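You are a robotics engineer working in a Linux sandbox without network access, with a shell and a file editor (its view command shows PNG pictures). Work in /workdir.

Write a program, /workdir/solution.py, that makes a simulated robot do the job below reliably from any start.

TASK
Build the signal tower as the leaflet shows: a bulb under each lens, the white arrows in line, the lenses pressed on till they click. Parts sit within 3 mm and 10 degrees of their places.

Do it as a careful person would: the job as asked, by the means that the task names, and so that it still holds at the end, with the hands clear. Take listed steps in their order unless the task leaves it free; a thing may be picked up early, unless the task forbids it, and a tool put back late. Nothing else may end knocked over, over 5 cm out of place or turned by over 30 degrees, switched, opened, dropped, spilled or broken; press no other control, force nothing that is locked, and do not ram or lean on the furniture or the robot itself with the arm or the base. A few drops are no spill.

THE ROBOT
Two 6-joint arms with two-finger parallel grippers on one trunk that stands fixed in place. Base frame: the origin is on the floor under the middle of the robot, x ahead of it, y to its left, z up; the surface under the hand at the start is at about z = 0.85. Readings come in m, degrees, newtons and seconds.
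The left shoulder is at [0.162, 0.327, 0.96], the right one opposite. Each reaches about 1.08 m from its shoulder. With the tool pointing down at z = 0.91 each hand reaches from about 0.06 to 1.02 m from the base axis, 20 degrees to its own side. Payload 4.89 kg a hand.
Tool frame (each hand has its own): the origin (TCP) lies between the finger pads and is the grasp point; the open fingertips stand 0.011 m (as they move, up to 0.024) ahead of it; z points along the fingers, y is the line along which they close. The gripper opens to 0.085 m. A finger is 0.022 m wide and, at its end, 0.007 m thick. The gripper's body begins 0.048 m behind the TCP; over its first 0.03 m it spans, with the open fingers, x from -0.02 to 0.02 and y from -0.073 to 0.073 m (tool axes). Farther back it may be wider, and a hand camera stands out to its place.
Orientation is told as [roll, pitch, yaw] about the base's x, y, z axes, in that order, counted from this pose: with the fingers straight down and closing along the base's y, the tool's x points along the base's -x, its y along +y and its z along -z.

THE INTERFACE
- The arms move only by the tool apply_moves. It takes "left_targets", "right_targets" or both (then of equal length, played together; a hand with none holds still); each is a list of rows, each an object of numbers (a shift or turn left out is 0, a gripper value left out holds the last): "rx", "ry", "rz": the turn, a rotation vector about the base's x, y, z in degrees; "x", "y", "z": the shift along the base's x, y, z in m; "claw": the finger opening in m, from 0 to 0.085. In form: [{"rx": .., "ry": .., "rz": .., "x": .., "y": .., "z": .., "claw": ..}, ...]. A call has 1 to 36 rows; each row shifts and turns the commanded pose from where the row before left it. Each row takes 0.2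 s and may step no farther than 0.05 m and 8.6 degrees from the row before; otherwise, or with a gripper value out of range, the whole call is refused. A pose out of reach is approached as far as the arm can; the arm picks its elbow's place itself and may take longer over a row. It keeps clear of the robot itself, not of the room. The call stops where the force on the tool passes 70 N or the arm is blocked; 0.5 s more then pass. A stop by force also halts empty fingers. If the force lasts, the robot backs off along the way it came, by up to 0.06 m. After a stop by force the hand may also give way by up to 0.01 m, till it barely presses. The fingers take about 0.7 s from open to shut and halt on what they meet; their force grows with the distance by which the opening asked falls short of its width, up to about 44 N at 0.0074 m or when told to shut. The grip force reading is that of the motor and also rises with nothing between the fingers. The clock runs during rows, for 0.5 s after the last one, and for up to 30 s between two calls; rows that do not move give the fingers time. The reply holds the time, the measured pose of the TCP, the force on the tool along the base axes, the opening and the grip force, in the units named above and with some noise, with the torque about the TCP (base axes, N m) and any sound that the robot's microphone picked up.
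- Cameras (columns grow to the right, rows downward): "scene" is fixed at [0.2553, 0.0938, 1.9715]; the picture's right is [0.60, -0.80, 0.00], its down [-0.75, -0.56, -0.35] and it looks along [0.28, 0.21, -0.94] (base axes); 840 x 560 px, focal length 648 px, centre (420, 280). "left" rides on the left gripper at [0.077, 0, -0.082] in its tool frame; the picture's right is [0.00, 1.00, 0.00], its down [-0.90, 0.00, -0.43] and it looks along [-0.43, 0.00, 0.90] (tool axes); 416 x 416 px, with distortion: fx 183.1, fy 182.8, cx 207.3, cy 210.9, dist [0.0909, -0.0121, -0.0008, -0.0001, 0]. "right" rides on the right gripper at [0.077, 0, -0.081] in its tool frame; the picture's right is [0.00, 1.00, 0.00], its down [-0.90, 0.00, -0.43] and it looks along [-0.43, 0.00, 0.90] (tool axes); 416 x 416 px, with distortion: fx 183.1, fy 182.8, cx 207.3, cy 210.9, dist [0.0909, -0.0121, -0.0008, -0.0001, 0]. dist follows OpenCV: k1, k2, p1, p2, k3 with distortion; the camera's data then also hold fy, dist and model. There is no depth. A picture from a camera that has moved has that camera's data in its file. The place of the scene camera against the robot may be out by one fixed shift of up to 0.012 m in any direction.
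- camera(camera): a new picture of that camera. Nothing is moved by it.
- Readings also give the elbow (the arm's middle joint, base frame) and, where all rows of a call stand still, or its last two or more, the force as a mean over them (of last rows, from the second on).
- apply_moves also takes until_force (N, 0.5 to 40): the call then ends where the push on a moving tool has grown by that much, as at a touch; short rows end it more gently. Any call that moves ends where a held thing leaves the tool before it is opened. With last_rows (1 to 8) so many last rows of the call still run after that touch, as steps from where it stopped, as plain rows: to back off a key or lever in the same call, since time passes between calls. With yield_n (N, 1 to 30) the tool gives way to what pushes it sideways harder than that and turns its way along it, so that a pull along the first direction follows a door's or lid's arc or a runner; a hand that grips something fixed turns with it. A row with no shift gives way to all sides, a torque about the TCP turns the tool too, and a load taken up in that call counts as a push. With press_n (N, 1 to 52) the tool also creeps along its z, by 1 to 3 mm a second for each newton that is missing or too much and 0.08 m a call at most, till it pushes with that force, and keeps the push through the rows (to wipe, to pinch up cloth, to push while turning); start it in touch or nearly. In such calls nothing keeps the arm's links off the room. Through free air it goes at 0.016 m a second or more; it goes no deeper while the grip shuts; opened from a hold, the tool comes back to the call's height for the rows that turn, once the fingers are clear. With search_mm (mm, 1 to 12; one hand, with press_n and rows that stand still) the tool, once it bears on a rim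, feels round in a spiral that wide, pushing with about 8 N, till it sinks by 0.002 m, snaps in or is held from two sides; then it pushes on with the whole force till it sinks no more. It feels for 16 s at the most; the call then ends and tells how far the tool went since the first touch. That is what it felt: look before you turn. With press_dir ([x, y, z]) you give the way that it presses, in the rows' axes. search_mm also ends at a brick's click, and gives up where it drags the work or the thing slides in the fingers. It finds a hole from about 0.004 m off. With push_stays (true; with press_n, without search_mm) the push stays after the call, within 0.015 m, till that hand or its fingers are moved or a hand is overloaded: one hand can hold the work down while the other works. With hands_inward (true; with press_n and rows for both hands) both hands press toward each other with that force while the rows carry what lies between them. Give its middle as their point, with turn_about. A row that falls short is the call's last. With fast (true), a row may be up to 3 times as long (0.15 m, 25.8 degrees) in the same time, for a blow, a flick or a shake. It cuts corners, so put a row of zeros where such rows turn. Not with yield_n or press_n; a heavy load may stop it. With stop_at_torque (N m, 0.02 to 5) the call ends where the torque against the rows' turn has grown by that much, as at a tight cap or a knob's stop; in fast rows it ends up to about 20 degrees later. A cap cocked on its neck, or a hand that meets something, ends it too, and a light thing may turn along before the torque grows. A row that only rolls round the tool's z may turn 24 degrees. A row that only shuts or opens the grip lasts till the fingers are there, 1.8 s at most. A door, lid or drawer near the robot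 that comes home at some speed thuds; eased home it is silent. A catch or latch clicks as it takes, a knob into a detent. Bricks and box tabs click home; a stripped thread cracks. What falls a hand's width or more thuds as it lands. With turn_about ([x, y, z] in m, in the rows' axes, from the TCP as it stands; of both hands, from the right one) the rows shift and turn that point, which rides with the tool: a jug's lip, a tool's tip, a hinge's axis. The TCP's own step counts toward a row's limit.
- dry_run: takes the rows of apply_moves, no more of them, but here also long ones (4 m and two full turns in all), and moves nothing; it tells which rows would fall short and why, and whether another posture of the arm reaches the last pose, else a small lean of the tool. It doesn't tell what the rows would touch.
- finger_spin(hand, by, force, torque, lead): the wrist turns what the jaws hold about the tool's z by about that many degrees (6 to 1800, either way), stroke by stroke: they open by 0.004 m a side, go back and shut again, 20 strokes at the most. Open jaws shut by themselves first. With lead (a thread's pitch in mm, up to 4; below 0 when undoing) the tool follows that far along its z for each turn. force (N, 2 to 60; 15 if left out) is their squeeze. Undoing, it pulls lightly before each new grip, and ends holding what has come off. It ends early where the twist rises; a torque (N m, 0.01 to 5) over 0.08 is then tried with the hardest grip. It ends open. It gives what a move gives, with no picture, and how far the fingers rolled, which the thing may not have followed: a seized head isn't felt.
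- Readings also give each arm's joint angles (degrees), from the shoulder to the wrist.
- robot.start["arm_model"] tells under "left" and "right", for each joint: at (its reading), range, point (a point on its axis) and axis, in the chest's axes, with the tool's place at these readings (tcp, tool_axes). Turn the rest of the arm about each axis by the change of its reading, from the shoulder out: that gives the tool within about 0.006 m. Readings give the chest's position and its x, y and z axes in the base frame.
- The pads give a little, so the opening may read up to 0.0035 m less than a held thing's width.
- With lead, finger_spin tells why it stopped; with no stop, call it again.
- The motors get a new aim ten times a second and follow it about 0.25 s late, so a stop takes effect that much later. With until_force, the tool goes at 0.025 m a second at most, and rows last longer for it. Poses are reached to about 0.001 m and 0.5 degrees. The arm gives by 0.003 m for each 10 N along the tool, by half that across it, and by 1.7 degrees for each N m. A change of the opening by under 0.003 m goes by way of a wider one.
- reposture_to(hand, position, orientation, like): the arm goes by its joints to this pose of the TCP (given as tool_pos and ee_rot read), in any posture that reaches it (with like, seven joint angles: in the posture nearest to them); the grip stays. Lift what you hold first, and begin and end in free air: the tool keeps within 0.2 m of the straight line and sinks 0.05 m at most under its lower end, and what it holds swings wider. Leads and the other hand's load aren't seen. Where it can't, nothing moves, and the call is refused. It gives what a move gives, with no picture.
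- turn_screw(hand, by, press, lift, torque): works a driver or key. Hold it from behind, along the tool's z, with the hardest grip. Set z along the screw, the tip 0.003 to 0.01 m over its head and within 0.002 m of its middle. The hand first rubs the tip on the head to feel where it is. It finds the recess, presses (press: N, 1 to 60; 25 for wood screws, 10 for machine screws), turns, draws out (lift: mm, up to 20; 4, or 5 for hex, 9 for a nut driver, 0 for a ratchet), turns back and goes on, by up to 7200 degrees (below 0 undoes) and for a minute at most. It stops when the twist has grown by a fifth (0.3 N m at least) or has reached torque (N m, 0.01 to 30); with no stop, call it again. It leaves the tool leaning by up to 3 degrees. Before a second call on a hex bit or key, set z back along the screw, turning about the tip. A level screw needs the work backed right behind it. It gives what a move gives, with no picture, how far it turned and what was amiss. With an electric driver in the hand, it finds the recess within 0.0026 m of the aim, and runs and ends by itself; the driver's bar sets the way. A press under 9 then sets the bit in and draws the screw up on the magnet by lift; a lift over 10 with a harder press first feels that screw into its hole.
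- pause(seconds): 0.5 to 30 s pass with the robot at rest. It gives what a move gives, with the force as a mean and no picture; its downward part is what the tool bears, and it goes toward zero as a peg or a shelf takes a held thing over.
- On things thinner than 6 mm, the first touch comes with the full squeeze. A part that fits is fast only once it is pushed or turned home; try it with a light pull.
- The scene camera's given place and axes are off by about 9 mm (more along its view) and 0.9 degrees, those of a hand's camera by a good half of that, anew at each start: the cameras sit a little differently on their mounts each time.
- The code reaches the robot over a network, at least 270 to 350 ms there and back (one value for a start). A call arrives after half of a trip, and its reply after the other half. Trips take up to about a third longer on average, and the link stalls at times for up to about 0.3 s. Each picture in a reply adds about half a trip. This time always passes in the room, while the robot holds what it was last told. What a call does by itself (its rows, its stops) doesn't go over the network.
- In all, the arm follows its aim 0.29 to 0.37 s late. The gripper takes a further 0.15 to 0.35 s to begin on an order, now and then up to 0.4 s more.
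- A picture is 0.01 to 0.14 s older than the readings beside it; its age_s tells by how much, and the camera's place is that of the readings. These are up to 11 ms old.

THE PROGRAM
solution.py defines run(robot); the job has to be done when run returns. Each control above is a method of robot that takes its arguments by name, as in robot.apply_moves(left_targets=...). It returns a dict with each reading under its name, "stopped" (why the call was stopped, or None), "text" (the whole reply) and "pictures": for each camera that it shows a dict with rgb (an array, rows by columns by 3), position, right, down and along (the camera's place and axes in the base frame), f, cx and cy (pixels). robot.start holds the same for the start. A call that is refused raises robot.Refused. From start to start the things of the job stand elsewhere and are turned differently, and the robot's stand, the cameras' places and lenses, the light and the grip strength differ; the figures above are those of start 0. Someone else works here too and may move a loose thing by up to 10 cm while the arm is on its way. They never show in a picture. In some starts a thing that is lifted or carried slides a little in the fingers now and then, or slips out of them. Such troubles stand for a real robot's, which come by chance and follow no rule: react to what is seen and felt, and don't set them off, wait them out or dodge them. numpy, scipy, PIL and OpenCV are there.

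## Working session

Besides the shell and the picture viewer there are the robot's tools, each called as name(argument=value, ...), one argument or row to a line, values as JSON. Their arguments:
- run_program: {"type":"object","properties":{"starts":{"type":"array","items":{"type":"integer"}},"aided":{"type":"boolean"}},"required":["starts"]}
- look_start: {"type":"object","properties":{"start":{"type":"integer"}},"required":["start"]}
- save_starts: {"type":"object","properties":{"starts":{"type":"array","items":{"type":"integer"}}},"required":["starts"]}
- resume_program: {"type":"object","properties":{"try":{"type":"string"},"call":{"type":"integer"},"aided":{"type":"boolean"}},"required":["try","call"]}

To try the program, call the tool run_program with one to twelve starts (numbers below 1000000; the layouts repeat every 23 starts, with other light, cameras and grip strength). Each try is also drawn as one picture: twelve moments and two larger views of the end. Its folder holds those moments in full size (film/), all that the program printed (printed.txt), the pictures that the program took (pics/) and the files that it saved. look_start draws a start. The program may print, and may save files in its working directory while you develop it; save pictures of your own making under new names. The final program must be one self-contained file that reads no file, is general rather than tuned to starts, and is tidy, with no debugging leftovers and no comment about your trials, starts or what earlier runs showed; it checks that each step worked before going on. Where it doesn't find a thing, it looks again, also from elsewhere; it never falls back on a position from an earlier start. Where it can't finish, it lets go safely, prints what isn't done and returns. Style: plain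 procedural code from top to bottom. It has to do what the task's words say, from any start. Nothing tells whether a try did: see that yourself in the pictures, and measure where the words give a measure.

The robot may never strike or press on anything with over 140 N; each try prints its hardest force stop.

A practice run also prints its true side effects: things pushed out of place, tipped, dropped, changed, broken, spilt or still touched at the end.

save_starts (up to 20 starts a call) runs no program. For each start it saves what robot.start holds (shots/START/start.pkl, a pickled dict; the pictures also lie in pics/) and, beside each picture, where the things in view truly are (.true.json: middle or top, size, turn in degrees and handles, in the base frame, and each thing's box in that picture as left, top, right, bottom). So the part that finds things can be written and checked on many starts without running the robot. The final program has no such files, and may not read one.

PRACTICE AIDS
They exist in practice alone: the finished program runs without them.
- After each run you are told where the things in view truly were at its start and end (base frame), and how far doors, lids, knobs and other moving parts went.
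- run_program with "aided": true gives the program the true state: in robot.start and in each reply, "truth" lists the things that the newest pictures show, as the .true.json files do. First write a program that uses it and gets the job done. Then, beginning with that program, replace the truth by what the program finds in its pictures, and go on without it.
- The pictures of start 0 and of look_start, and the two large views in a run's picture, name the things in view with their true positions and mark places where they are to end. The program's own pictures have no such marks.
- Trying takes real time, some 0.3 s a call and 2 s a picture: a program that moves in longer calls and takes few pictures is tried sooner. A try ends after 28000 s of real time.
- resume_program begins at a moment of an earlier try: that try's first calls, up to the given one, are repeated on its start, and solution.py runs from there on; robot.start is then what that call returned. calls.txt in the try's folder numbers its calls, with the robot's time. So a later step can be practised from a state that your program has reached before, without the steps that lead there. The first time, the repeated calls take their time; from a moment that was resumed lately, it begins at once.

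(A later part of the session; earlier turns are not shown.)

```bash
cd /workdir; cat src/e_motion.py src/g_plan.py
```

```text
# ---------------------------------------------------------------- reach and clearance

def arm_measures(start, hand):
    model = start["arm_model"][hand]
    point = np.array(model["point"])
    across = np.array(model["axis"][1])
    links = [np.linalg.norm(np.cross(point[i + 1] - point[i], across)) for i in (2, 3)]
    wrist = point[4] + across * ((point[6] - point[4]) @ across)
    forward = np.array(model["axis"][5])
    step = (point[6] - wrist) @ forward
    return {"base": point[0] + start["chest position"], "length": sum(links), "wrist": abs(step),
            "offset": (point[6] - point[0]) @ across,
            "tool": np.linalg.norm(model["tcp"] - (wrist + step * forward))}


def posture(job, place, pointing):
    """The wrist for a tool at 'place': spare reach, the tool's x at zero roll, and the wrist's joints."""
    arm = job["arm"][job["hand"]]
    last = place - arm["tool"] * pointing
    out = last - arm["base"]
    span = max(np.hypot(out[0], out[1]), 0.15)
    across = heading(azimuth(out) - np.degrees(np.arcsin(arm["offset"] / span)) + 90)
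    back = unit(np.cross(across, pointing))
    middle = last + arm["wrist"] * back
    first = middle - arm["offset"] * across
    stretch = np.linalg.norm(first - arm["base"])
    spare = min(arm["length"] - 0.003 - stretch, stretch - 0.19, span - 0.21)
    return spare, back, np.array([last, last - 0.025 * pointing, middle + 0.025 * back,
                                  *np.linspace(middle, first + 0.15 * (first - middle), 4)])


def roll_of(back, axes):
    return np.degrees(np.arctan2(-back @ axes[:, 1], back @ axes[:, 0]))


def spare_reach(job, place, axes):
    spare, back, _ = posture(job, place, axes[:, 2])
    return spare if abs(roll_of(back, axes)) < 168 else -1.0


def fingertip(opening):
    """How far the fingertips stand ahead of the TCP."""
    return np.sqrt(0.057 ** 2 - (opening / 2 - 0.0055) ** 2) - 0.0327


def hand_boxes(opening):
    """The fingers and the palm as boxes (low corner, high corner) in the tool frame."""
    g, t = opening / 2, fingertip(opening)
    boxes = [((-0.02, -0.042, -0.103), (0.02, 0.042, -0.05))]
    for x, y0, y1, z0, z1 in [(0.011, g, g + 0.007, t - 0.038, t),
                              (0.011, g + 0.007, g + 0.015, t - 0.045, t - 0.006),
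                              (0.014, g + 0.001, g + 0.036, t - 0.056, t - 0.042),
                              (0.02, g, g + 0.016, t - 0.07, t - 0.04),
                              (0.014, g + 0.016, max(g + 0.036, 0.058), -0.06, t - 0.056),
                              (0.014, 0.04, 0.072, -0.095, -0.055)]:
        boxes += [((-x, y0, z0), (x, y1, z1)), ((-x, -y1, z0), (x, -y0, z1))]
    return np.array(boxes)


def hand_spheres(opening, load=None):
    """The hand and its load as rows of (x, y, z, radius) in the tool frame."""
    spheres = [(0, 0, z, 0.04) for z in np.arange(-0.12, -0.24, -0.025)]
    spheres += [(0.085, 0, -0.102, 0.021), (0.06, 0, -0.116, 0.012)]
    for low, high in [*hand_boxes(opening), np.array([(-0.056, -0.02, -0.125), (-0.03, 0.02, -0.087)])]:
        counts = np.maximum(2, np.ceil((high - low) / 0.02).astype(int) + 1)
        spheres += [(*p, 0) for p in itertools.product(*map(np.linspace, low, high, counts))]
    if load:
        spheres += [(*point, 0) for point in rims(load)]
    return np.array(spheres)


def obstacles(job, without=None):
    """All that stands on the table, as upright cylinders (x, y, radius, top)."""
    x, y, seat = seat_of(job)
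    board_top = job["board_origin"][2] + BOARD_THICKNESS
    posts = [(x, y, RADIUS["foot"], board_top + 0.011), (x, y, 0.025, seat), (x, y, 0.021, seat + COLLAR)]
    if job["done"] % 2:
        posts.append((x, y, RADIUS["bulb"], seat + HEIGHT["bulb"]))
    posts += [(*from_board(job, *spot)[:2], 0.012, board_top + 0.008) for spot in HOLDERS]
    for part in job["parts"]:
        if part is not without:
            kind, axis = part["kind"], part["axes"][:, 2]
            radius = np.hypot(RADIUS[kind], HEIGHT[kind] / 2 * min(1, 3 * np.hypot(axis[0], axis[1])))
            posts.append((*part["middle"][:2], radius, part["middle"][2] + half_height(kind, axis)))
    return np.array(posts + job["clutter"])


def obstacles_on_the_way(job):
    x, y, table = job["board_origin"]
    return np.vstack([obstacles(job), (x, y, 1.0, table + LOOSE_HEIGHT)])


def post_distance(posts, points):
    beside = np.hypot(points[:, :1] - posts[:, 0], points[:, 1:2] - posts[:, 1]) - posts[:, 2]
    return corner_distance(beside, points[:, 2:] - posts[:, 3]).min(axis=1)


def clearance(job, place, axes, spheres, posts):
    """The least gaps of hand and wrist: to the table and board, and to the things on them."""
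    wrist = posture(job, place, axes[:, 2])[2]
    points = np.vstack([place + spheres[:, :3] @ axes.T, wrist])
    radii = np.r_[spheres[:, 3], [0.048] * len(wrist)]
    local = to_board(job, points)
    ground = np.minimum(local[:, 2], corner_distance(outside_board(job, points), local[:, 2] - BOARD_THICKNESS))
    inside = np.minimum(ZONE_FAR - local[:, 0], ZONE_SIDE - np.abs(local[:, 1]))
    things = np.minimum(post_distance(posts, points), corner_distance(inside, local[:, 2] - ZONE_ROOF))
    behind_fingers = np.r_[spheres[:, 2] < -0.03, [True] * len(wrist)]
    return (ground - radii - 0.008 * behind_fingers).min(), (things - radii - 0.004 * behind_fingers).min()


# ---------------------------------------------------------------- moving

def read_pose(reply, hand):
    axes = Rotation.from_euler("xyz", reply[hand + "_ee_rot"], degrees=True).as_matrix() @ TOOL_DOWN
    return np.array(reply[hand + "_tool_pos"]), axes


def tool_pose(job):
    """The working hand's pose, in the frame in which its camera measures."""
    place, axes = read_pose(job["reply"], job["hand"])
    return place + job["offset"][job["hand"]], axes


def finger_gap(job):
    return job["reply"][job["hand"] + "_finger_gap"]


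def send(job, rows, **options):
    """Plays rows on the working hand and counts the joints heard to click or pop. False if it was stopped."""
    for first in range(0, len(rows), 36):
        try:
            reply = job["robot"].apply_moves(**{job["hand"] + "_targets": rows[first:first + 36]}, **options)
        except job["robot"].Refused as refusal:
            print("A move was refused:", refusal)
            return False
        job["reply"], heard = reply, str(reply.get("heard"))
        job["clicks"] += heard.count("snap")
        job["pops"] += heard.count("pop")
        if reply["stopped"]:
            return False
    return True


def still(count):
    return [{"x": 0.0}] * count


def rows_through(poses):
    rows = []
    for (p0, a0), (p1, a1) in zip(poses, poses[1:]):
        change = np.r_[p1 - p0, Rotation.from_matrix(a1 @ a0.T).as_rotvec(degrees=True)]
        rows.append(dict(zip(("x", "y", "z", "rx", "ry", "rz"), map(float, change))))
    return rows


def poses_between(job, start, goal, step, gentle=False):
    """Poses on a straight line after 'start', with the wrist rolling the way that its joint allows."""
    (p0, a0), (p1, a1) = start, goal
    r0, r1 = (roll_of(posture(job, p, a[:, 2])[1], a) for p, a in (start, goal))
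    count = int(max(np.linalg.norm(p1 - p0) / step, angle_between(a0[:, 0], a1[:, 0]) / 8)) + 1
    while True:
        shares = np.arange(1, count + 1.0)
        if gentle:
            shares = np.r_[shares[:-1], count - 0.45, count - 0.12, count]
        poses = []
        for s in shares / count:
            place, pointing = p0 + s * (p1 - p0), unit(a0[:, 2] + s * (a1[:, 2] - a0[:, 2]))
            back = posture(job, place, pointing)[1]
            poses.append((place, frame_about(pointing, back) @ turn(UP, r0 + s * (r1 - r0))))
        turns = [np.trace(a.T @ b) for (_, a), (_, b) in zip([start] + poses, poses)]
        if min(turns) > 1 + 2 * np.cos(np.radians(8.4)):
            return poses
        count += 1 + count // 8


def glide(job, place, axes, step=0.02, rest=1, **options):
    """A straight move with no regard to obstacles. False if it was stopped."""
    start = tool_pose(job)
    poses = poses_between(job, start, (place, axes), step, gentle=True)
    return send(job, rows_through([start] + poses) + still(rest), **options)


def set_opening(job, opening):
    if abs(finger_gap(job) - opening) > 0.003:
        send(job, [{"claw": float(opening)}] + still(1))


def raised(job, pose, height):
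    """The pose lifted to a height, and drawn in as far as the arm's reach needs."""
    base = job["arm"][job["hand"]]["base"]
    place = np.r_[pose[0][:2], max(height, pose[0][2])]
    while np.linalg.norm((place - base)[:2]) > 0.6 and posture(job, place, pose[1][:, 2])[0] < 0.005:
        place = place - 0.005 * unit((place - base) * [1, 1, 0])
    return place, pose[1]


def route(job, goal):
    """Corners of a clear way to the goal pose: straight, else as low over the top as may be, else winding."""
    start = tool_pose(job)
    spheres, posts = hand_spheres(finger_gap(job), job["load"]), obstacles_on_the_way(job)
    ends = [(pose[0], min(clearance(job, *pose, spheres, posts)) - 0.002) for pose in (start, goal)]
    least_spare = min(0.0, posture(job, start[0], start[1][:, 2])[0]) - 0.002

    def is_clear(pose):
        need = min([0.022] + [gap + 0.2 * max(0, np.linalg.norm(pose[0] - end) - 0.1)
                              + 0.2 * np.linalg.norm((pose[0] - end)[:2]) for end, gap in ends])
        return (posture(job, pose[0], pose[1][:, 2])[0] > least_spare
                and min(clearance(job, *pose, spheres, posts)) > need)

    def passable(corners):
        return all(is_clear(pose) for a, b in zip(corners, corners[1:]) for pose in poses_between(job, a, b, 0.012))

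    heights = np.arange(0.09, 0.41, 0.03) + job["board_origin"][2]
    ways = [[[end]] + [[end, raised(job, end, height)] for height in heights if height > end[0][2] + 0.01]
            for end in (start, goal)]
    ways = [list(filter(passable, from_end)) for from_end in ways]
    for out, back in sorted(itertools.product(*ways), key=lambda pair: pair[0][-1][0][2] + pair[1][-1][0][2]):
        if passable([out[-1], back[-1]]):
            return out + back[::-1]
    for attempt in range(600):
        own, other = ways[attempt % 2], ways[1 - attempt % 2]
        way = own[job["dice"].integers(len(own))]
        corner = (way[-1][0] + job["dice"].normal(0.025 * UP, 0.025),
                  turn(job["dice"].normal(0, [1, 1, 2]), 7) @ way[-1][1])
        if corner[1][2, 2] < -0.55 and spare_reach(job, *corner) > 0 and passable([way[-1], corner]):
            own.append(way + [corner])
            rest = other[job["dice"].integers(len(other))]
            if passable([corner, rest[-1]]):
                return rest + own[-1][::-1] if attempt % 2 else own[-1] + rest[::-1]
    return None


def travel(job, place, axes):
    """Moves the hand to a pose, clear of everything. False if it did not get there."""
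    corners = route(job, (place, axes))
    if corners is None:
        return False
    poses = corners[:1]
    for a, b in zip(corners, corners[1:]):
        poses += poses_between(job, a, b, 0.03 if job["load"] else 0.04, gentle=True)
    send(job, rows_through(poses) + still(1))
    reached, reached_axes = tool_pose(job)
    return np.linalg.norm(reached - place) < 0.008 and angle_between(reached_axes[:, 0], axes[:, 0]) < 3


def way_up(axes):
    """The nearest direction to straight up that runs along the finger pads."""
    return unit(UP - axes[2, 1] * axes[:, 1])


def above(job, place, axes):
    """The lowest place over this one at which the hand, loaded or wide open, is clear of everything."""
    spheres = hand_spheres(finger_gap(job) if job["load"] else WIDE_OPEN, job["load"])
    posts = obstacles_on_the_way(job)
    while (min(clearance(job, place, axes, spheres, posts)) < 0.015
           and posture(job, place + 0.004 * way_up(axes), axes[:, 2])[0] > 0):
        place = place + 0.004 * way_up(axes)
    return place


def withdraw(job):
    """Takes the hand up till it is clear; an empty hand then opens wide."""
    place, axes = tool_pose(job)
    clear = above(job, place, axes)
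    if clear[2] > place[2]:
        glide(job, clear, axes, step=0.012, rest=0)
    if not job["load"]:
        set_opening(job, WIDE_OPEN)


def park(job):
    """Takes the working hand up and back in front of its own shoulder."""
    base = job["arm"][job["hand"]]["base"]
    return travel(job, base + [0.32, 0.13 * np.sign(base[1]), 0.26], TOOL_DOWN)


def look_at(job, target, bearing, elevation=50, distance=0.16, slack=180):
    """Takes a picture of a point from as nearly the wanted direction as reach and room allow."""
    camera_place, camera_axes = job["camera"][job["hand"]]
    spheres, posts = hand_spheres(finger_gap(job), job["load"]), obstacles_on_the_way(job)
    choices = itertools.product(range(-180, 180, 15), (0, -12, 12, 24), (0, -25, 25), (1, 1.2, 1.5, 2))
    for aside, higher, cant, farther in sorted(
            choices, key=lambda c: abs(c[0]) + 1.5 * abs(c[1]) + 0.7 * abs(c[2]) + 90 * (c[3] - 1)):
        if abs(aside) > slack:
            continue
        left = heading(bearing + aside + 90)
        along = turn(left, elevation + higher) @ heading(bearing + aside)
        axes = turn(along, cant) @ frame_about(along, left) @ camera_axes.T
        place = target - distance * farther * along - axes @ camera_place
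        line_of_sight = target - np.outer(np.arange(0.05, distance, 0.01), along)
        if (spare_reach(job, place, axes) > 0.012 and min(clearance(job, place, axes, spheres, posts)) > 0.014
                and post_distance(posts[:-1], line_of_sight).min() > 0.004 and travel(job, place, axes)):
            return take_view(job, job["hand"])
    return None


# ---------------------------------------------------------------- choosing a grip

@functools.cache
def all_grips(kind):
    """Grips across the part, from any side and at any slant, best where the camera sees its side; and by its ends."""
    grips = []
    for (height, depth, aside, cost), lean in itertools.product(
            BULB_HOLDS if kind == "bulb" else LENS_HOLDS, np.arange(-180, 180, 7.5)):
        held = np.array([aside, 0, fingertip(2 * RADIUS[kind]) - depth])
        for spin in range(-180, 180, 15):
            axes = turn((0, 1, 0), lean) @ np.diag([1.0, -1.0, -1.0]) @ turn(UP, spin)
            grips.append({"kind": kind, "middle": held + (HEIGHT[kind] / 2 - height) * axes[:, 2], "axes": axes,
                          "width": 2 * RADIUS[kind], "cost": cost + 40 * max(0, axes[0, 2])})
        for side in (90, -90):
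            grips.append({"kind": kind, "middle": np.array([aside, 0, fingertip(HEIGHT[kind]) - depth + 0.001]),
                          "axes": turn((0, 1, 0), lean) @ turn((1, 0, 0), side), "width": HEIGHT[kind], "cost": cost})
    return grips


def pose_cost(job, place, axes, spheres, posts):
    """How unwelcome it is to work at a pose; infinite where the hand has no room or the arm no reach."""
    if axes[2, 2] > -0.58 or abs(axes[2, 1]) > 0.45:
        return np.inf
    higher = place + 0.06 * way_up(axes)
    spare = min(spare_reach(job, place, axes), spare_reach(job, higher, axes))
    if spare < 0:
        return np.inf
    ground, things = np.minimum(*(clearance(job, at, axes, spheres, posts) for at in (place, higher)))
    if ground < 0.0012 or things < 0.002:
        return np.inf
    return (0.7 * angle_between(axes[:, 2], -UP) + 6000 * max(0, 0.01 - things) + 4000 * max(0, 0.005 - ground)
            + 2000 * max(0, 0.012 - spare))


def usable_grips(job, part):
    """The grips by which the hand can take the part where it lies, the best first."""
    posts, usable, spheres = obstacles(job, part), [], {}
    for grip in all_grips(part["kind"]):
        pose = tool_for(part, grip)
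        for play, extra in ((0.025, 0), (0.013, 20), (0.007, 60)):
            opening = grip["width"] + play
            if opening not in spheres:
                spheres[opening] = hand_spheres(opening)
            cost = grip["cost"] + extra + pose_cost(job, *pose, spheres[opening], posts)
            if part["arrow"]:
                cost += 0.4 * min(60, angle_between(grip["axes"][:, 0], np.array([1.0, 0, 0])))
            if cost < np.inf:
                cost += 100 * sum(np.linalg.norm(place - pose[0]) < 0.02 and np.trace(axes.T @ pose[1]) > 2.85
                                  for place, axes in job["failed"])
                usable.append(dict(grip, opening=opening, cost=cost))
    return sorted(usable, key=lambda grip: grip["cost"])


def best_move(job, part, grips, goals):
    """The cheapest pair of a grip and a goal at which that grip can let go; None if there is none."""
    posts, best, least = obstacles(job, part), None, np.inf
    for grip in grips:
        if grip["cost"] >= least:
            break
        spheres = None
        for goal in goals:
            place, axes = tool_for(goal, grip)
            if axes[2, 2] < -0.55 and grip["cost"] + goal["cost"] + 0.7 * angle_between(axes[:, 2], -UP) < least:
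                if spheres is None:
                    spheres = hand_spheres(grip["width"] + RELEASE_PLAY)
                cost = grip["cost"] + goal["cost"] + pose_cost(job, place, axes, spheres, posts)
                if cost < least:
                    best, least = (grip, goal), cost
    return best


def tower_goals(job):
    goal = dict(seated(job, job["done"]), cost=0)
    if goal["kind"] != "bulb":
        return [goal]
    return [dict(goal, axes=goal["axes"] @ turn(UP, degrees)) for degrees in range(0, 360, 30)]


def free_spots(job, part):
    """Level places with room round them, in easy reach and near the part, with their costs; the best first."""
    spots = job["board_origin"] + grid(np.arange(-0.15, 0.05, 0.02), np.arange(-0.24, 0.25, 0.02)) @ job["board_axes"].T
    beyond = outside_board(job, spots)
    spots = np.vstack([spots[beyond > 0.045], spots[beyond < -0.04] + BOARD_THICKNESS * UP])
    cost = 2000 * np.maximum(0, 0.09 - post_distance(obstacles(job, part), spots))
    cost += 60 * np.linalg.norm(spots - part["middle"], axis=1)
    for hand in {job["hand"], job["hands"][0]}:
        reach = np.linalg.norm(spots - job["arm"][hand]["base"], axis=1)
        cost += 400 * np.maximum(0, np.abs(reach - 0.6) - 0.12)
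    best = []
    for _ in range(4):
        best.append((spots[cost.argmin()], cost.min()))
        cost[np.linalg.norm(spots - best[-1][0], axis=1) < 0.07] = np.inf
    return best


def resting_goals(job, part, tilt):
    """Poses in which to set the part down for a better grip: upright and turned like the foot, or ready to be tipped."""
    kind, posts, goals = part["kind"], obstacles(job, part), []
    tipping = [grip for grip in all_grips(kind)
               if abs(grip["axes"][1, 1]) > 0.99 and 0.6 < grip["axes"][2, 2] * (1 if tilt > 90 else -1) < 0.8]
    spheres = hand_spheres(2 * RADIUS[kind] + 0.025)
    for (spot, cost), degrees in itertools.product(free_spots(job, part), range(-180, 180, 30)):
        axes = job["board_axes"] @ turn(UP, 180 + degrees) @ turn((0, 1, 0), -tilt)
        goal = {"kind": kind, "middle": spot + half_height(kind, axes[:, 2]) * UP, "axes": axes}
        if tilt:
            cost += min(pose_cost(job, *tool_for(goal, grip), spheres, posts) for grip in tipping)
        elif kind != "bulb" and upright(part):
            cost += 0.3 * abs(degrees)
        goals.append(dict(goal, cost=cost))
    return goals


def resting_move(job, part, grips):
    """A grip and a free spot on which it can leave the part, as nearly upright as may be."""
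    moves = (best_move(job, part, grips, resting_goals(job, part, tilt)) for tilt in (0, 90, 180))
    return next(filter(None, moves), None)


def plan_move(job, part):
    """A grip and a goal: the tower if one grip can do that, else a place and a pose from which it is easier."""
    if not upright(part):
        part["axes"] = frame_about(part["axes"][:, 2], UP + [0.01, 0, 0])
    grips, plan = usable_grips(job, part), None
    if part["kind"] == "bulb" or part["arrow"]:
        plan = best_move(job, part, [grip for grip in grips if grip["axes"][2, 2] < -0.91], tower_goals(job))
    return plan or resting_move(job, part, grips)
```

```bash
cd /workdir; cat src/h_work.py; cat dev/trace.py; cat dev/build.sh
```

```text
# ---------------------------------------------------------------- handling the parts

def holding(job):
    """Whether the load is still between the fingers."""
    if job["load"] and finger_gap(job) < job["load"]["width"] - 0.006:
        job["load"] = None
    return job["load"] is not None


def pick_up(job, part, views, grip):
    """Takes the part and lifts it clear. False if it wasn't there to be taken."""
    place, axes = tool_for(part, grip)
    if not travel(job, above(job, place, axes), axes):
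        return False
    view = take_view(job, job["hand"])
    seen, matched = fit_loose(part, [view], (3, 2, 1.5))
    if matched < 0.25 or (upright(part) and max(agreement(seen, [view]), default=1) < 0.3):
        forget(job, part)
        note_parts(job, [view])
        return False
    note_parts(job, [view])
    part.update(fit_loose(part, views + [view, view], (2, 1.5))[0])
    place, axes = tool_for(part, grip)
    if clearance(job, place, axes, hand_spheres(grip["opening"]), obstacles(job, part))[1] < 0:
        return False
    set_opening(job, grip["opening"])
    glide(job, place, axes, step=0.005, until_force=5)
    if np.linalg.norm(tool_pose(job)[0] - place) < 0.004:
        send(job, [{"claw": 0.0}] + still(2))
        if abs(finger_gap(job) - grip["width"]) < 0.004:
            job["load"] = dict(grip)
            forget(job, part)
        else:
            set_opening(job, grip["opening"])
    taken = job["load"] is not None
    withdraw(job)
    return taken


def measure_load(job, view):
    """Notes how the part sits between the fingers now."""
    place, axes = tool_pose(job)
    part = as_held(job["load"], place, axes)
    shifts = [*(axes.T * [[0.0007], [0.0003], [0.0007]]), 0.003 * way_up(axes)]
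    freedom = freedoms(shifts, [(0.012 if part["kind"] == "bulb" else 0.05) * axes[:, 1]])
    part, matched = fit_edges(part, [view], freedom, (6, 4, 3, 2, 1.5), held=True)
    if part["kind"] != "bulb":
        part = find_arrow(part, [view]) or part
    if matched > 0.3:
        job["load"].update(middle=(part["middle"] - place) @ axes, axes=axes.T @ part["axes"])


def carry_over(job, goal):
    """Brings the load over its goal and measures it there. False if it was lost or couldn't get there."""
    place, axes = tool_for(goal, job["load"])
    if not (holding(job) and travel(job, above(job, place, axes), axes) and holding(job)):
        return False
    view = take_view(job, job["hand"])
    measure_load(job, view)
    if on_tower(job, goal["middle"]):
        follow_tower(job, [view], [as_held(job["load"], *tool_pose(job))])
    return True


def lower(job, goal, slow_from, lowest=-0.004):
    """Lowers the load till it touches or is 'lowest' over its goal, the last stretch slowly. Gives the height left."""
    place, axes = tool_for(goal, job["load"])
    if glide(job, place + slow_from * UP, axes, step=0.004, until_force=3):
        glide(job, place + lowest * UP, axes, step=0.0006, until_force=2)
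    return tool_pose(job)[0][2] - place[2]


def let_go(job):
    set_opening(job, finger_gap(job) + RELEASE_PLAY)
    job["load"] = None
    withdraw(job)


def set_down(job, goal):
    """Sets the load down on a free spot."""
    if not carry_over(job, goal):
        return False
    lower(job, goal, 0.006)
    if not holding(job):
        return False
    job["parts"].append(dict(goal, arrow=False))
    let_go(job)
    return True


def insert(job):
    """Puts a bulb into the socket, or a lens loosely over the collar, and lets go. False if that failed.

    A small push from the side pops the tower's joints, so the hand never forces what it holds.
    """
    drift = np.zeros(3)
    for aside in (0, None, 0.002, None, -0.002, None, 0.004, -0.004):
        if not carry_over(job, seated(job, job["done"])):
            return False
        goal = seated(job, job["done"])
        aim = drift if aside is None else aside * unit(np.cross(UP, tool_pose(job)[1][:, 1]))
        if goal["kind"] == "bulb":
            lower(job, dict(goal, middle=goal["middle"] + aim), COLLAR + 0.005)
            touch = tool_pose(job)[0]
            if holding(job):
                send(job, still(14), press_n=6, press_dir=[0.0, 0.0, -1.0], yield_n=1)
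            drift = aim + 0.0014 * unit((tool_pose(job)[0] - touch) * [1, 1, 0])
        else:
            lower(job, dict(goal, middle=goal["middle"] + aim), COLLAR + 0.004, 0.0043)
        if not holding(job):
            return False
        left_over = tool_pose(job)[0][2] - tool_for(goal, job["load"])[0][2]
        if left_over < (0.0035 if goal["kind"] == "bulb" else 0.0058):
            job["parts"].append(dict(goal, arrow=False))
            let_go(job)
            return True
        withdraw(job)
    return False


def press_till_click(job):
    """Pushes straight down, a little harder each time, till a lens clicks. False if none does."""
    clicks = job["clicks"]
    for force in (3.5, 4.5, 6, 9):
        met_nothing = send(job, [{"z": -0.0004}] * 30, until_force=force)
        if met_nothing or job["clicks"] > clicks:
            break
    return job["clicks"] > clicks


def click_home(job, lens):
    """Presses with the fingertips on the middle of a lens's top. False if it doesn't click."""
    top = lens["middle"] + HEIGHT[lens["kind"]] / 2 * UP
    spheres, posts = hand_spheres(PRESSING_GAP), obstacles_on_the_way(job)
    outward = azimuth(top - job["arm"][job["hand"]]["base"])
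    for lean, degrees in itertools.product((0, 10, -10, 20, -20, 35, -35), (0, 45, -45, 90, -90)):
        axes = turn(UP, outward + degrees) @ TOOL_DOWN @ turn((0, 1, 0), lean)
        place = top - axes @ [-0.011 * np.sign(lean), 0, fingertip(PRESSING_GAP)]
        over = place + 0.018 * UP
        if (spare_reach(job, over, axes) > 0.003 and min(clearance(job, over, axes, spheres, posts)) > 0.012
                and travel(job, over, axes)):
            set_opening(job, PRESSING_GAP)
            glide(job, place + 0.005 * UP, axes, step=0.002, until_force=2)
            clicked = press_till_click(job)
            glide(job, over, axes, step=0.004)
            set_opening(job, WIDE_OPEN)
            return clicked
    return False


def all_latched(job):
    return job["clicks"] - job["pops"] >= job["done"] // 2


def press_again(job, step, bearing):
    """Takes a lens of the tower by its sides, which also centres it, and presses it down."""
    lens = dict(seated(job, step), arrow=False)
    closing = lens["axes"] @ heading(bearing)
    for grip in sorted(usable_grips(job, lens),
                       key=lambda grip: grip["cost"] - 80 * abs(tool_for(lens, grip)[1][:, 1] @ closing))[:5]:
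        place, axes = tool_for(lens, grip)
        if travel(job, above(job, place, axes), axes):
            set_opening(job, grip["opening"])
            if glide(job, place, axes, step=0.005, until_force=3):
                send(job, [{"claw": 0.0}] + still(2))
                press_till_click(job)
                set_opening(job, grip["opening"])
            withdraw(job)
            return


def mend_joints(job):
    """Latches the joints that were heard to pop; the lowest one bears the most and is tried first."""
    for attempt, step in enumerate((1, 1, 5, 3, 1, 5, 3, 1, 1)):
        if step < job["done"] and not all_latched(job):
            press_again(job, step, 45 if attempt % 2 else -45)


def finish_step(job):
    """Looks whether the step's part sits as it should; if so, presses a lens home and counts the step as done.

    A part that sits askew on the tower, or doesn't click, is noted as a loose one.
    """
    wanted = seated(job, job["done"])
    kind = wanted["kind"]
    job["parts"] = [part for part in job["parts"] if not on_tower(job, part["middle"])] + [wanted]
    views = look_round(job, [(wanted["middle"], bearing, 35, 0.13) for bearing in (-50, 0, 50)])
    forget(job, wanted)
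    part = identify(job, kind, views, wanted["middle"], 0.02) if views else None
    if not part:
        return False
    job["parts"].append(part)
    good = np.linalg.norm(part["middle"] - wanted["middle"]) < 0.004 and angle_between(part["axes"][:, 2], UP) < 6
    if good and kind != "bulb":
        turned = find_arrow(part, views)
        good = turned and angle_between(turned["axes"][:, 0], wanted["axes"][:, 0]) < 8
        good = good and (job["clicks"] - job["pops"] > job["done"] // 2 or click_home(job, part))
    if good:
        forget(job, part)
        job["done"] += 1
    return bool(good)


def recover(job):
    """After a part was lost: checks the top of the tower, and looks anew where all the parts are."""
    print("The", STEPS[job["done"]], "slipped from the fingers.")
    withdraw(job)
    if not finish_step(job) and job["done"] % 2 and not any(on_tower(job, part["middle"]) for part in job["parts"]):
        job["done"] -= 1
        finish_step(job)
    views = overviews(job)
    job["parts"] = [part for part in job["parts"] if on_tower(job, part["middle"])]
    note_parts(job, views)


def put_away(job, source):
    """Sets down a load that can't be used as it is held: on a free spot, or else where it came from."""
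    plan = resting_move(job, as_held(job["load"], *tool_pose(job)), [job["load"]])
    return (plan and set_down(job, plan[1])) or set_down(job, source)


def move_next_part(job):
    """One go at the next step. False if no part for it is found or can be taken."""
    for hand in job["hands"]:
        use_hand(job, hand)
        part, views = locate(job, STEPS[job["done"]])
        plan = part and plan_move(job, part)
        if plan:
            break
    else:
        return False
    grip, goal = plan
    if not pick_up(job, part, views, grip):
        job["failed"].append(tool_for(part, grip))
        return True
    if on_tower(job, goal["middle"]):
        if insert(job):
            finish_step(job)
            return True
    elif set_down(job, goal):
        return True
    if holding(job) and put_away(job, part):
        return True
    if holding(job):
        return False
    recover(job)
    return True


def new_job(robot):
    start = robot.start
    job = {"robot": robot, "reply": start, "clicks": 0, "pops": 0, "load": None, "done": 0, "parts": [], "clutter": [],
           "arm": {hand: arm_measures(start, hand) for hand in HANDS}, "camera": {},
           "offset": {hand: np.zeros(3) for hand in HANDS}, "failed": [], "dice": np.random.default_rng(0),
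           "mount": {camera: np.zeros(6) for camera in start["pictures"]}}
    for job["hand"] in HANDS:
        (place, axes), picture = tool_pose(job), start["pictures"][job["hand"]]
        job["camera"][job["hand"]] = ((picture["position"] - place) @ axes,
                                      axes.T @ frame_about(picture["along"], picture["right"]))
    return job


def run(robot):
    job = new_job(robot)
    if not find_tower(job):
        print("Not done: the tower's foot was not found.")
        return
    for _ in range(30):
        if job["done"] == len(STEPS) or not move_next_part(job):
            break
        mend_joints(job)
    park(job)
    if job["done"] < len(STEPS):
        print("Not done:", ", ".join(STEPS[job["done"]:]))
    elif not all_latched(job):
        print("Not done: a lens came loose and did not click again.")
    else:
        print("The tower is built.")


# ======== dev only
import pickle as _pk, time as _tm, traceback as _tb
_LOG=[]; _T=[]; _DEPTH=[0]; _TRUTH=[None]
def _pd(p):
    return '%s(%.1f %.1f %.1f t%.0f a%.0f%s%s)'%(p['kind'],*(p['middle']*1000),angle_between(p['axes'][:,2],UP),azimuth(p['axes'][:,0] if p['axes'][2,2]>.8 else p['axes'][:,2]),'*' if p.get('arrow') else '',' s%.2f'%p['score'] if 'score' in p else '')
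def _err(p):
    c=[t for t in (_TRUTH[0] or []) if t['name'].startswith(p['kind'])]
    if not c: return ''
    t=min(c,key=lambda t:np.linalg.norm(t['centre']-p['middle']))
    return ' ERR%s t%s a%.0f'%(np.round((p['middle']-t['centre'])*1000,1).tolist(),t.get('tilt'),wrap((t.get('yaw') or 0)-90))
def _d(x):
    if isinstance(x,dict) and 'width' in x: return 'grip(%.1f %.1f %.1f lean%.1f spin%.0f w%.3f c%.0f)'%(*(x['middle']*1000),np.degrees(np.arctan2(-x['axes'][0,2],-x['axes'][2,2])),np.degrees(np.arctan2(-x['axes'][1,0],-x['axes'][1,1])),x.get('opening',0),x['cost'])
    if isinstance(x,dict): return _pd(x) if 'kind' in x else ('view' if 'rgb' in x else '')
    if isinstance(x,(list,tuple)): return '[%d views]'%len(x) if len(x) and isinstance(x[0],dict) and 'rgb' in x[0] else '['+' '.join(map(_d,x[:6]))+']'
    if isinstance(x,np.ndarray): return str(np.round(x,3).tolist()) if x.ndim==1 else ''
    if isinstance(x,float): return '%.4f'%x
    return str(x)
def _say(t): _T.append('  '*_DEPTH[0]+t)
def _wrap(name):
    f=globals()[name]
    def g(job,*a,**k):
        n=len(_T); _say('%s %s'%(name,' '.join(map(_d,a)))); _DEPTH[0]+=1; c=_tm.process_time()
        try: r=f(job,*a,**k)
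        finally: _DEPTH[0]-=1
        x=''
        if name in('examine','pick_up'): x=_pd(a[0])+_err(a[0])
        if name=='identify' and r: x=_err(r)
        if name=='note_parts': x=' '.join(map(_pd,job['parts']))
        if name=='measure_load' and job['load']: h=as_held(job['load'],*tool_pose(job)); x=_d(job['load'])+_pd(h)+_err(h)
        if name=='calibrate': x=_d(job['board_origin']*1000)+_d(job['mount'][job['hand']]*1000)+_d(job['offset'][job['hand']]*1000)
        if name=='follow_tower': _T[n]='  '*_DEPTH[0]+'tower'; x=_d(job['board_origin']*1000)
        if name in('look_at','travel') and r or name=='note_parts' and len(_T)==n+1: del _T[n]
        else: _T[n]+=' -> %s %s @%.0fs cpu%.1f'%(_d(r),x,job['reply']['time'],_tm.process_time()-c)
        return r
    globals()[name]=g
for _n in 'survey calibrate use_hand examine identify note_parts plan_move pick_up measure_load lower set_down insert finish_step click_home press_again follow_tower recover put_away look_at travel nudge'.split():
    if _n in globals(): _wrap(_n)
class _R:
    def __init__(s,r): s.r=r; s.start=r.start; s.Refused=r.Refused
    def __getattr__(s,n):
        def f(**k):
            try: r=getattr(s.r,n)(**k)
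            except s.Refused as e: _say('REFUSED %s'%e); raise
            _LOG.append((n,k,r))
            if n=='camera':
                _TRUTH[0]=r.get('truth')
                if _T and _T[-1].strip().startswith('pic'): _T[-1]+=' #%d'%len(_LOG)
                else: _say('pic #%d'%len(_LOG))
            elif r.get('stopped') or r.get('heard') or 'press_n' in k:
                h='left' if 'left_targets' in k else 'right'
                _say('#%d %s %s pos%s F%s gap%s heard=%s'%(len(_LOG),{a:b for a,b in k.items() if 'targets' not in a and 'dir' not in a},'touch' if 'as was asked' in str(r.get('stopped')) else (r.get('stopped') or '')[:200],r[h+'_tool_pos'],r[h+'_contact_force'],r[h+'_finger_gap'],r.get('heard')))
                if 'search_mm' in k: _say(str({a:b for a,b in r.items() if not a.startswith(('left','right','chest')) and a not in('text','truth','pictures','time')}))
            return {a:b for a,b in r.items() if a!='truth'}
        return f
_run=run
def run(robot):
    try: _run(_R(robot))
    except Exception: print(_tb.format_exc()[-900:]); _say(_tb.format_exc())
    print('heard',[(i+1,r['heard']) for i,(n,k,r) in enumerate(_LOG) if r.get('heard')])
    open('trace.txt','w').write('\n'.join(_T)+'\n')
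    if type(robot).__name__!='Replay': _pk.dump(dict(start=robot.start,log=_LOG),open('log.pkl','wb'))
#!/bin/bash
# build.sh [extra dev files...]
cd /workdir; cat src/*.py "$@" > solution.py; python3 -m py_compile solution.py && wc -l solution.py
```

```bash
cd /workdir; dev/build.sh dev/trace.py; rm -rf src_017; cp -r src src_017; df -h . | tail -1
```

```text
1558 solution.py
/dev/vda        252G  3.6G   78G   5% /
```

run_program(
  starts=[16,22,39,45,62,31,32,42,43,60,34,40],
  aided=true,
)

```text
start 16: the program ran to its end; ended at 532 s after 193 calls; force stops 0; side effects: none; picture: runs/017_start16/film.png
truly, at the start (base frame, m): bulb middle [0.906, -0.174, 0.865], turned -33.0 degrees; bulb middle [0.632, -0.164, 0.865], turned 110.0 degrees; bulb middle [0.863, 0.102, 0.865], turned -22.0 degrees; green lens middle [0.774, -0.261, 0.886], turned -42.0 degrees; orange lens middle [1.023, -0.081, 0.88], turned -160.0 degrees; red lens middle [0.691, -0.29, 0.883], turned -39.0 degrees
truly, at the end (base frame, m): bulb middle [0.813, -0.149, 1.032], turned -152.0 degrees; bulb middle [0.814, -0.149, 0.952], turned 75.0 degrees; green lens middle [0.813, -0.148, 0.961], turned -136.0 degrees; orange lens middle [0.813, -0.148, 1.001], turned -135.0 degrees; red lens middle [0.813, -0.148, 1.038], turned -135.0 degrees
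truly, parts that move: emergency stop button slides from 0 (shut) to 5 (open) mm: 0 at the start, 0 to 0 on the way, 0 at the end; loose back film margin turns from -100 (shut) to 100 (open) degrees: -0 at the start, -0 to -0 on the way, -0 at the end
The tower is built.
heard [(70, 'snap'), (139, 'snap'), (190, 'snap')]

start 22: the program ran to its end; ended at 524 s after 192 calls; force stops 0; side effects: none; picture: runs/017_start22/film.png
truly, at the start (base frame, m): bulb middle [0.722, 0.086, 0.877], turned -79.0 degrees; bulb middle [0.738, -0.16, 0.865], turned 44.0 degrees; bulb middle [0.946, 0.109, 0.877], turned -116.0 degrees; green lens middle [0.587, -0.013, 0.881], turned 112.0 degrees; orange lens middle [0.788, 0.195, 0.874], turned -135.0 degrees; red lens middle [0.541, -0.095, 0.883], turned -38.0 degrees; tower foot middle [0.742, -0.007, 0.903], turned -135.0 degrees; black cylinder middle [0.796, -0.136, 0.909], turned -24.0 degrees; grey kit board middle [0.739, -0.004, 0.86], turned -135.0 degrees
truly, at the end (base frame, m): green lens middle [0.743, -0.007, 0.961], turned -135.0 degrees; orange lens middle [0.743, -0.007, 1.001], turned -134.0 degrees; red lens middle [0.743, -0.007, 1.038], turned -135.0 degrees
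truly, parts that move: emergency stop button slides from 0 (shut) to 5 (open) mm: 0 at the start, 0 to 0 on the way, 0 at the end; loose front film margin turns from -100 (shut) to 100 (open) degrees: 0.1 at the start, 0.1 to 0.1 on the way, 0.1 at the end
The tower is built.
heard [(76, 'snap'), (127, 'snap'), (178, 'snap, pop'), (184, 'snap')]

start 39: the program ran to its end; ended at 531 s after 197 calls; force stops 0; side effects: none; picture: runs/017_start39/film.png
truly, at the start (base frame, m): bulb middle [0.906, -0.174, 0.865], turned -33.0 degrees; bulb middle [0.632, -0.164, 0.865], turned 110.0 degrees; bulb middle [0.863, 0.102, 0.865], turned -22.0 degrees; green lens middle [0.774, -0.261, 0.886], turned -42.0 degrees; orange lens middle [1.023, -0.081, 0.88], turned -160.0 degrees; red lens middle [0.691, -0.29, 0.883], turned -39.0 degrees; tower foot middle [0.813, -0.148, 0.903], turned -135.0 degrees; black cylinder middle [0.867, -0.278, 0.909], turned -24.0 degrees
truly, at the end (base frame, m): bulb middle [0.813, -0.149, 1.032], turned -153.0 degrees; bulb middle [0.813, -0.149, 0.952], turned 77.0 degrees; green lens middle [0.813, -0.148, 0.961], turned -134.0 degrees; orange lens middle [0.813, -0.148, 1.001], turned -132.0 degrees; red lens middle [0.813, -0.148, 1.038], turned -134.0 degrees
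truly, parts that move: loose back film margin turns from -100 (shut) to 100 (open) degrees: -0 at the start, -0 to -0 on the way, -0 at the end
The tower is built.
heard [(75, 'snap'), (143, 'snap'), (194, 'snap')]

start 45: the program ran to its end; ended at 442 s after 170 calls; force stops 0; side effects: none; picture: runs/017_start45/film.png
truly, at the start (base frame, m): bulb middle [0.722, 0.086, 0.877], turned -79.0 degrees; bulb middle [0.738, -0.16, 0.865], turned 44.0 degrees; bulb middle [0.946, 0.109, 0.877], turned -116.0 degrees; green lens middle [0.587, -0.013, 0.881], turned 112.0 degrees; orange lens middle [0.788, 0.195, 0.874], turned -135.0 degrees; red lens middle [0.541, -0.095, 0.883], turned -38.0 degrees; black cylinder middle [0.796, -0.136, 0.909], turned -24.0 degrees; tower foot middle [0.742, -0.007, 0.903], turned -135.0 degrees; black cylinder middle [0.796, -0.21, 0.909], turned 13.0 degrees; grey kit board middle [0.739, -0.003, 0.86], turned -135.0 degrees; black cylinder middle [0.87, -0.134, 0.909], turned -61.0 degrees; black cylinder middle [0.871, -0.207, 0.909], turned 50.0 degrees
truly, at the end (base frame, m): bulb middle [0.738, -0.16, 0.865], turned 44.0 degrees; bulb middle [0.743, -0.008, 0.992], turned -127.0 degrees; green lens middle [0.743, -0.007, 0.961], turned -134.0 degrees; orange lens middle [0.486, 0.056, 0.874], turned -65.0 degrees; red lens middle [0.541, -0.095, 0.883], turned -38.0 degrees; tower foot middle [0.743, -0.007, 0.903], turned -135.0 degrees; grey kit board middle [0.739, -0.003, 0.86], turned -135.0 degrees; black cylinder middle [0.796, -0.136, 0.909], turned -24.0 degrees; black cylinder middle [0.796, -0.21, 0.909], turned 13.0 degrees; black cylinder middle [0.87, -0.134,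 0.909], turned -61.0 degrees; black cylinder middle [0.871, -0.207, 0.909], turned 50.0 degrees; black cylinder middle [0.943, -0.131, 0.909], turned -98.0 degrees
truly, parts that move: emergency stop button slides from 0 (shut) to 5 (open) mm: 0 at the start, 0 to 0 on the way, 0 at the end; loose front film margin turns from -100 (shut) to 100 (open) degrees: 0.1 at the start, 0.1 to 0.1 on the way, 0.1 at the end; loose back film margin turns from -100 (shut) to 100 (open) degrees: -0 at the start, -0 to -0 on the way, -0 at the end
 1459, in move_next_part
    if holding(job) and put_away(job, part):
                        ~~~~~~~~^^^^^^^^^^^
  File "solution.py", line 1520, in g
    try: r=f(job,*a,**k)
           ~^^^^^^^^^^^^
  File "solution.py", line 1436, in put_away
    return (plan and set_down(job, plan[1])) or set_down(job, source)
                                                ~~~~~~~~^^^^^^^^^^^^^
  File "solution.py", line 1520, in g
    try: r=f(job,*a,**k)
           ~^^^^^^^^^^^^
  File "solution.py", line 1298, in set_down
    if not carry_over(job, goal):
           ~~~~~~~~~~^^^^^^^^^^^
  File "solution.py", line 1272, in carry_over
    place, axes = tool_for(goal, job["load"])
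                  ~~~~~~~~^^^^^^^^^^^^^^^^^^^
  File "solution.py", line 161, in tool_for
    axes = part["axes"] @ grip["axes"].T
                          ~~~~^^^^^^^^
TypeError: 'NoneType' object is not subscriptable

heard [(91, 'snap')]

start 62: the program ran to its end; ended at 524 s after 192 calls; force stops 0; side effects: none; picture: runs/017_start62/film.png
truly, at the start (base frame, m): bulb middle [0.906, -0.174, 0.865], turned -33.0 degrees; bulb middle [0.632, -0.164, 0.865], turned 110.0 degrees; bulb middle [0.863, 0.102, 0.865], turned -22.0 degrees; green lens middle [0.774, -0.261, 0.886], turned -42.0 degrees; orange lens middle [1.023, -0.081, 0.88], turned -160.0 degrees; red lens middle [0.691, -0.29, 0.883], turned -39.0 degrees
truly, at the end (base frame, m): bulb middle [0.813, -0.148, 0.992], turned 65.0 degrees; bulb middle [0.813, -0.148, 1.032], turned -151.0 degrees; bulb middle [0.813, -0.149, 0.952], turned 76.0 degrees; green lens middle [0.813, -0.148, 0.961], turned -136.0 degrees; orange lens middle [0.813, -0.148, 1.001], turned -135.0 degrees; red lens middle [0.813, -0.148, 1.038], turned -134.0 degrees
truly, parts that move: emergency stop button slides from 0 (shut) to 5 (open) mm: 0 at the start, 0 to 0 on the way, 0 at the end; loose back film margin turns from -100 (shut) to 100 (open) degrees: -0 at the start, -0 to -0 on the way, -0 at the end
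The tower is built.
heard [(70, 'snap'), (138, 'snap'), (189, 'snap')]

start 31: the program ran to its end; ended at 553 s after 199 calls; force stops 0; side effects: none; picture: runs/017_start31/film.png
truly, at the start (base frame, m): bulb middle [0.754, -0.274, 0.877], turned -28.0 degrees; bulb middle [0.633, -0.152, 0.865], turned 11.0 degrees; bulb middle [0.949, -0.035, 0.877], turned -42.0 degrees; green lens middle [0.863, -0.124, 0.886], turned 81.0 degrees; orange lens middle [0.749, -0.059, 0.88], turned -146.0 degrees; red lens middle [0.594, -0.221, 0.878], turned 126.0 degrees; black cylinder middle [0.831, -0.387, 0.909], turned 13.0 degrees
truly, at the end (base frame, m): bulb middle [0.778, -0.184, 0.992], turned 68.0 degrees; bulb middle [0.778, -0.184, 1.032], turned 108.0 degrees; bulb middle [0.778, -0.184, 0.952], turned 57.0 degrees; green lens middle [0.778, -0.184, 0.961], turned -134.0 degrees; orange lens middle [0.778, -0.184, 1.001], turned -134.0 degrees; red lens middle [0.778, -0.184, 1.038], turned -134.0 degrees
truly, parts that move: loose front film margin turns from -100 (shut) to 100 (open) degrees: 0.1 at the start, 0.1 to 0.1 on the way, 0.1 at the end; emergency stop button slides from 0 (shut) to 5 (open) mm: 0 at the start, 0 to 0 on the way, 0 at the end
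The tower is built.
heard [(75, 'snap'), (143, 'snap'), (196, 'snap')]

start 32: the program ran to its end; ended at 632 s after 232 calls; force stops 0; side effects: none; picture: runs/017_start32/film.png
truly, at the start (base frame, m): bulb middle [0.856, 0.211, 0.877], turned -101.0 degrees; bulb middle [0.939, 0.198, 0.877], turned 177.0 degrees; bulb middle [0.655, -0.042, 0.877], turned 80.0 degrees; green lens middle [0.652, 0.06, 0.88], turned 160.0 degrees; orange lens middle [0.728, -0.064, 0.886], turned 135.0 degrees; red lens middle [0.725, 0.172, 0.871], turned -46.0 degrees; black cylinder middle [0.831, -0.175, 0.909], turned 13.0 degrees; black cylinder middle [0.832, -0.101, 0.909], turned -24.0 degrees; tower foot middle [0.778, 0.028, 0.903], turned -135.0 degrees; grey kit board middle [0.774, 0.032, 0.86], turned -135.0 degrees; black cylinder middle [0.906, -0.171, 0.909], turned 50.0 degrees; black cylinder middle [0.905, -0.099, 0.909], turned -61.0 degrees
truly, at the end (base frame, m): green lens middle [0.778, 0.028, 0.961], turned -133.0 degrees; orange lens middle [0.778, 0.028, 1.001], turned -134.0 degrees; red lens middle [0.778, 0.028, 1.038], turned -135.0 degrees
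truly, parts that move: loose front film margin turns from -100 (shut) to 100 (open) degrees: 0.1 at the start, 0.1 to 0.1 on the way, 0.1 at the end
The tower is built.
heard [(70, 'snap'), (151, 'snap'), (164, 'pop'), (180, 'snap'), (229, 'snap')]

start 42: the program ran to its end; ended at 753 s after 259 calls; force stops 0; side effects: none; picture: runs/017_start42/film.png
truly, at the start (base frame, m): bulb middle [0.72, -0.1, 0.865], turned 154.0 degrees; bulb middle [0.812, -0.03, 0.877], turned 89.0 degrees; bulb middle [0.799, -0.253, 0.877], turned -19.0 degrees; green lens middle [0.612, -0.375, 0.874], turned 61.0 degrees; orange lens middle [1.0, -0.103, 0.874], turned 101.0 degrees; red lens middle [0.577, -0.143, 0.871], turned -86.0 degrees; tower foot middle [0.813, -0.148, 0.903], turned -135.0 degrees
truly, at the end (base frame, m): bulb middle [0.813, -0.148, 0.992], turned -108.0 degrees; bulb middle [0.813, -0.148, 0.952], turned -173.0 degrees; green lens middle [0.813, -0.148, 0.961], turned -134.0 degrees; orange lens middle [0.813, -0.148, 1.001], turned -134.0 degrees; red lens middle [0.813, -0.148, 1.038], turned -134.0 degrees
truly, parts that move: emergency stop button slides from 0 (shut) to 5 (open) mm: 0 at the start, 0 to 0 on the way, 0 at the end
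The tower is built.
heard [(76, 'snap'), (153, 'snap'), (256, 'snap')]

start 43: the program ran to its end; ended at 572 s after 202 calls; force stops 0; side effects: none; picture: runs/017_start43/film.png
truly, at the start (base frame, m): bulb middle [0.955, -0.054, 0.865], turned 22.0 degrees; bulb middle [0.731, 0.045, 0.865], turned -166.0 degrees; bulb middle [0.705, -0.262, 0.877], turned -88.0 degrees; green lens middle [0.659, -0.389, 0.874], turned 73.0 degrees; orange lens middle [0.677, -0.051, 0.874], turned -98.0 degrees; red lens middle [0.544, -0.358, 0.871], turned 116.0 degrees; black cylinder middle [0.796, -0.352, 0.909], turned 13.0 degrees; black cylinder middle [0.796, -0.278, 0.909], turned -24.0 degrees; black cylinder middle [0.871, -0.348, 0.909], turned 50.0 degrees; black cylinder middle [0.87, -0.276, 0.909], turned -61.0 degrees; tower foot middle [0.742, -0.148, 0.903], turned -135.0 degrees; signal tower leaflet middle [0.828, -0.627, 0.983], turned -137.0 degrees; grey kit board middle [0.739, -0.145, 0.86], turned -135.0 degrees; black cylinder middle [0.943, -0.272, 0.909], turned -98.0 degrees
truly, at the end (base frame, m): bulb middle [0.743, -0.149, 0.952], turned 122.0 degrees; bulb middle [0.742, -0.149, 0.992], turned -68.0 degrees; bulb middle [0.743, -0.148, 1.032], turned 11.0 degrees; green lens middle [0.743, -0.149, 0.961], turned -137.0 degrees; orange lens middle [0.743, -0.149, 1.001], turned -135.0 degrees; red lens middle [0.743, -0.149, 1.038], turned -135.0 degrees
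The tower is built.
heard [(87, 'snap'), (138, 'snap'), (156, 'pop'), (168, 'snap'), (199, 'snap')]

start 60: the program ran to its end; ended at 627 s after 243 calls; force stops 0; side effects: none; picture: runs/017_start60/film.png
truly, at the start (base frame, m): bulb middle [0.97, 0.092, 0.865], turned 38.0 degrees; bulb middle [0.717, 0.13, 0.865], turned -161.0 degrees; bulb middle [0.721, -0.107, 0.877], turned -116.0 degrees; green lens middle [0.612, -0.145, 0.886], turned 58.0 degrees; orange lens middle [0.844, 0.116, 0.886], turned -17.0 degrees; red lens middle [0.728, -0.186, 0.871], turned -63.0 degrees; black cylinder middle [0.831, -0.175, 0.909], turned 13.0 degrees; black cylinder middle [0.832, -0.101, 0.909], turned -24.0 degrees; tower foot middle [0.778, 0.028, 0.903], turned -135.0 degrees; grey kit board middle [0.774, 0.032, 0.86], turned -135.0 degrees; black cylinder middle [0.906, -0.171, 0.909], turned 50.0 degrees; black cylinder middle [0.905, -0.099, 0.909], turned -61.0 degrees
truly, at the end (base frame, m): bulb middle [0.778, 0.029, 1.032], turned -63.0 degrees; green lens middle [0.778, 0.028, 0.961], turned -135.0 degrees; orange lens middle [0.778, 0.028, 1.001], turned -135.0 degrees; red lens middle [0.88, -0.218, 0.875], turned -138.0 degrees
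truly, parts that move: emergency stop button slides from 0 (shut) to 5 (open) mm: 0 at the start, 0 to 0 on the way, 0 at the end; loose back film margin turns from -100 (shut) to 100 (open) degrees: -0 at the start, -0 to -0 on the way, -0 at the end; loose front film margin turns from -100 (shut) to 100 (open) degrees: 0.1 at the start, 0.1 to 0.1 on the way, 0.1 at the end
The red slipped from the fingers.
Not done: red
heard [(72, 'snap'), (128, 'snap'), (170, 'thud')]

start 34: the program ran to its end; ended at 608 s after 219 calls; force stops 0; side effects: none; picture: runs/017_start34/film.png
truly, at the start (base frame, m): bulb middle [0.604, 0.454, 0.877], turned 87.0 degrees; bulb middle [0.653, 0.479, 0.865], turned -76.0 degrees; bulb middle [0.414, 0.624, 0.865], turned -47.0 degrees; green lens middle [0.4, 0.305, 0.874], turned -72.0 degrees; orange lens middle [0.515, 0.617, 0.886], turned 165.0 degrees; red lens middle [0.399, 0.546, 0.871], turned -162.0 degrees; emergency stop button middle [0.538, 0.986, 0.995], slid to 0.0 (shut 0.0, open 0.005); loose front film margin middle [0.534, 1.06, 0.922], turned to 0.1 degrees (shut -100.0, open 100.0); wooden dowel middle [0.573, 0.99, 0.899], turned -55.0 degrees; teach pendant middle [0.63, 1.071, 0.951], turned -90.0 degrees
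truly, at the end (base frame, m): green lens middle [0.53, 0.42, 0.961], turned -90.0 degrees; orange lens middle [0.53, 0.42, 1.001], turned -89.0 degrees; red lens middle [0.53, 0.42, 1.038], turned -89.0 degrees; tower foot middle [0.53, 0.42, 0.903], turned -90.0 degrees; grey kit board middle [0.525, 0.42, 0.86], turned -90.0 degrees
truly, parts that move: emergency stop button slides from 0 (shut) to 5 (open) mm: 0 at the start, 0 to 0 on the way, 0 at the end; loose front film margin turns from -100 (shut) to 100 (open) degrees: 0.1 at the start, 0.1 to 0.1 on the way, 0.1 at the end
The green slipped from the fingers.
The tower is built.
heard [(103, 'snap'), (156, 'snap'), (173, 'pop'), (187, 'snap'), (216, 'snap')]

start 40: the program ran to its end; ended at 585 s after 205 calls; force stops 0; side effects: none; picture: runs/017_start40/film.png
truly, at the start (base frame, m): bulb middle [0.628, 0.462, 0.877], turned -89.0 degrees; bulb middle [0.759, 0.387, 0.865], turned 63.0 degrees; bulb middle [0.508, 0.258, 0.865], turned 175.0 degrees; green lens middle [0.578, 0.122, 0.886], turned -27.0 degrees; orange lens middle [0.515, 0.616, 0.874], turned -38.0 degrees; red lens middle [0.701, 0.479, 0.883], turned -17.0 degrees
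truly, at the end (base frame, m): green lens middle [0.63, 0.37, 0.961], turned -89.0 degrees; orange lens middle [0.63, 0.37, 1.001], turned -89.0 degrees; red lens middle [0.63, 0.37, 1.038], turned -89.0 degrees
truly, parts that move: emergency stop button slides from 0 (shut) to 5 (open) mm: 0 at the start, 0 to 0 on the way, 0 at the end; loose back film margin turns from -100 (shut) to 100 (open) degrees: -0 at the start, -0 to -0 on the way, -0 at the end; loose front film margin turns from -100 (shut) to 100 (open) degrees: 0.1 at the start, 0.1 to 0.1 on the way, 0.1 at the end
The tower is built.
heard [(75, 'snap'), (126, 'snap'), (202, 'snap')]
```

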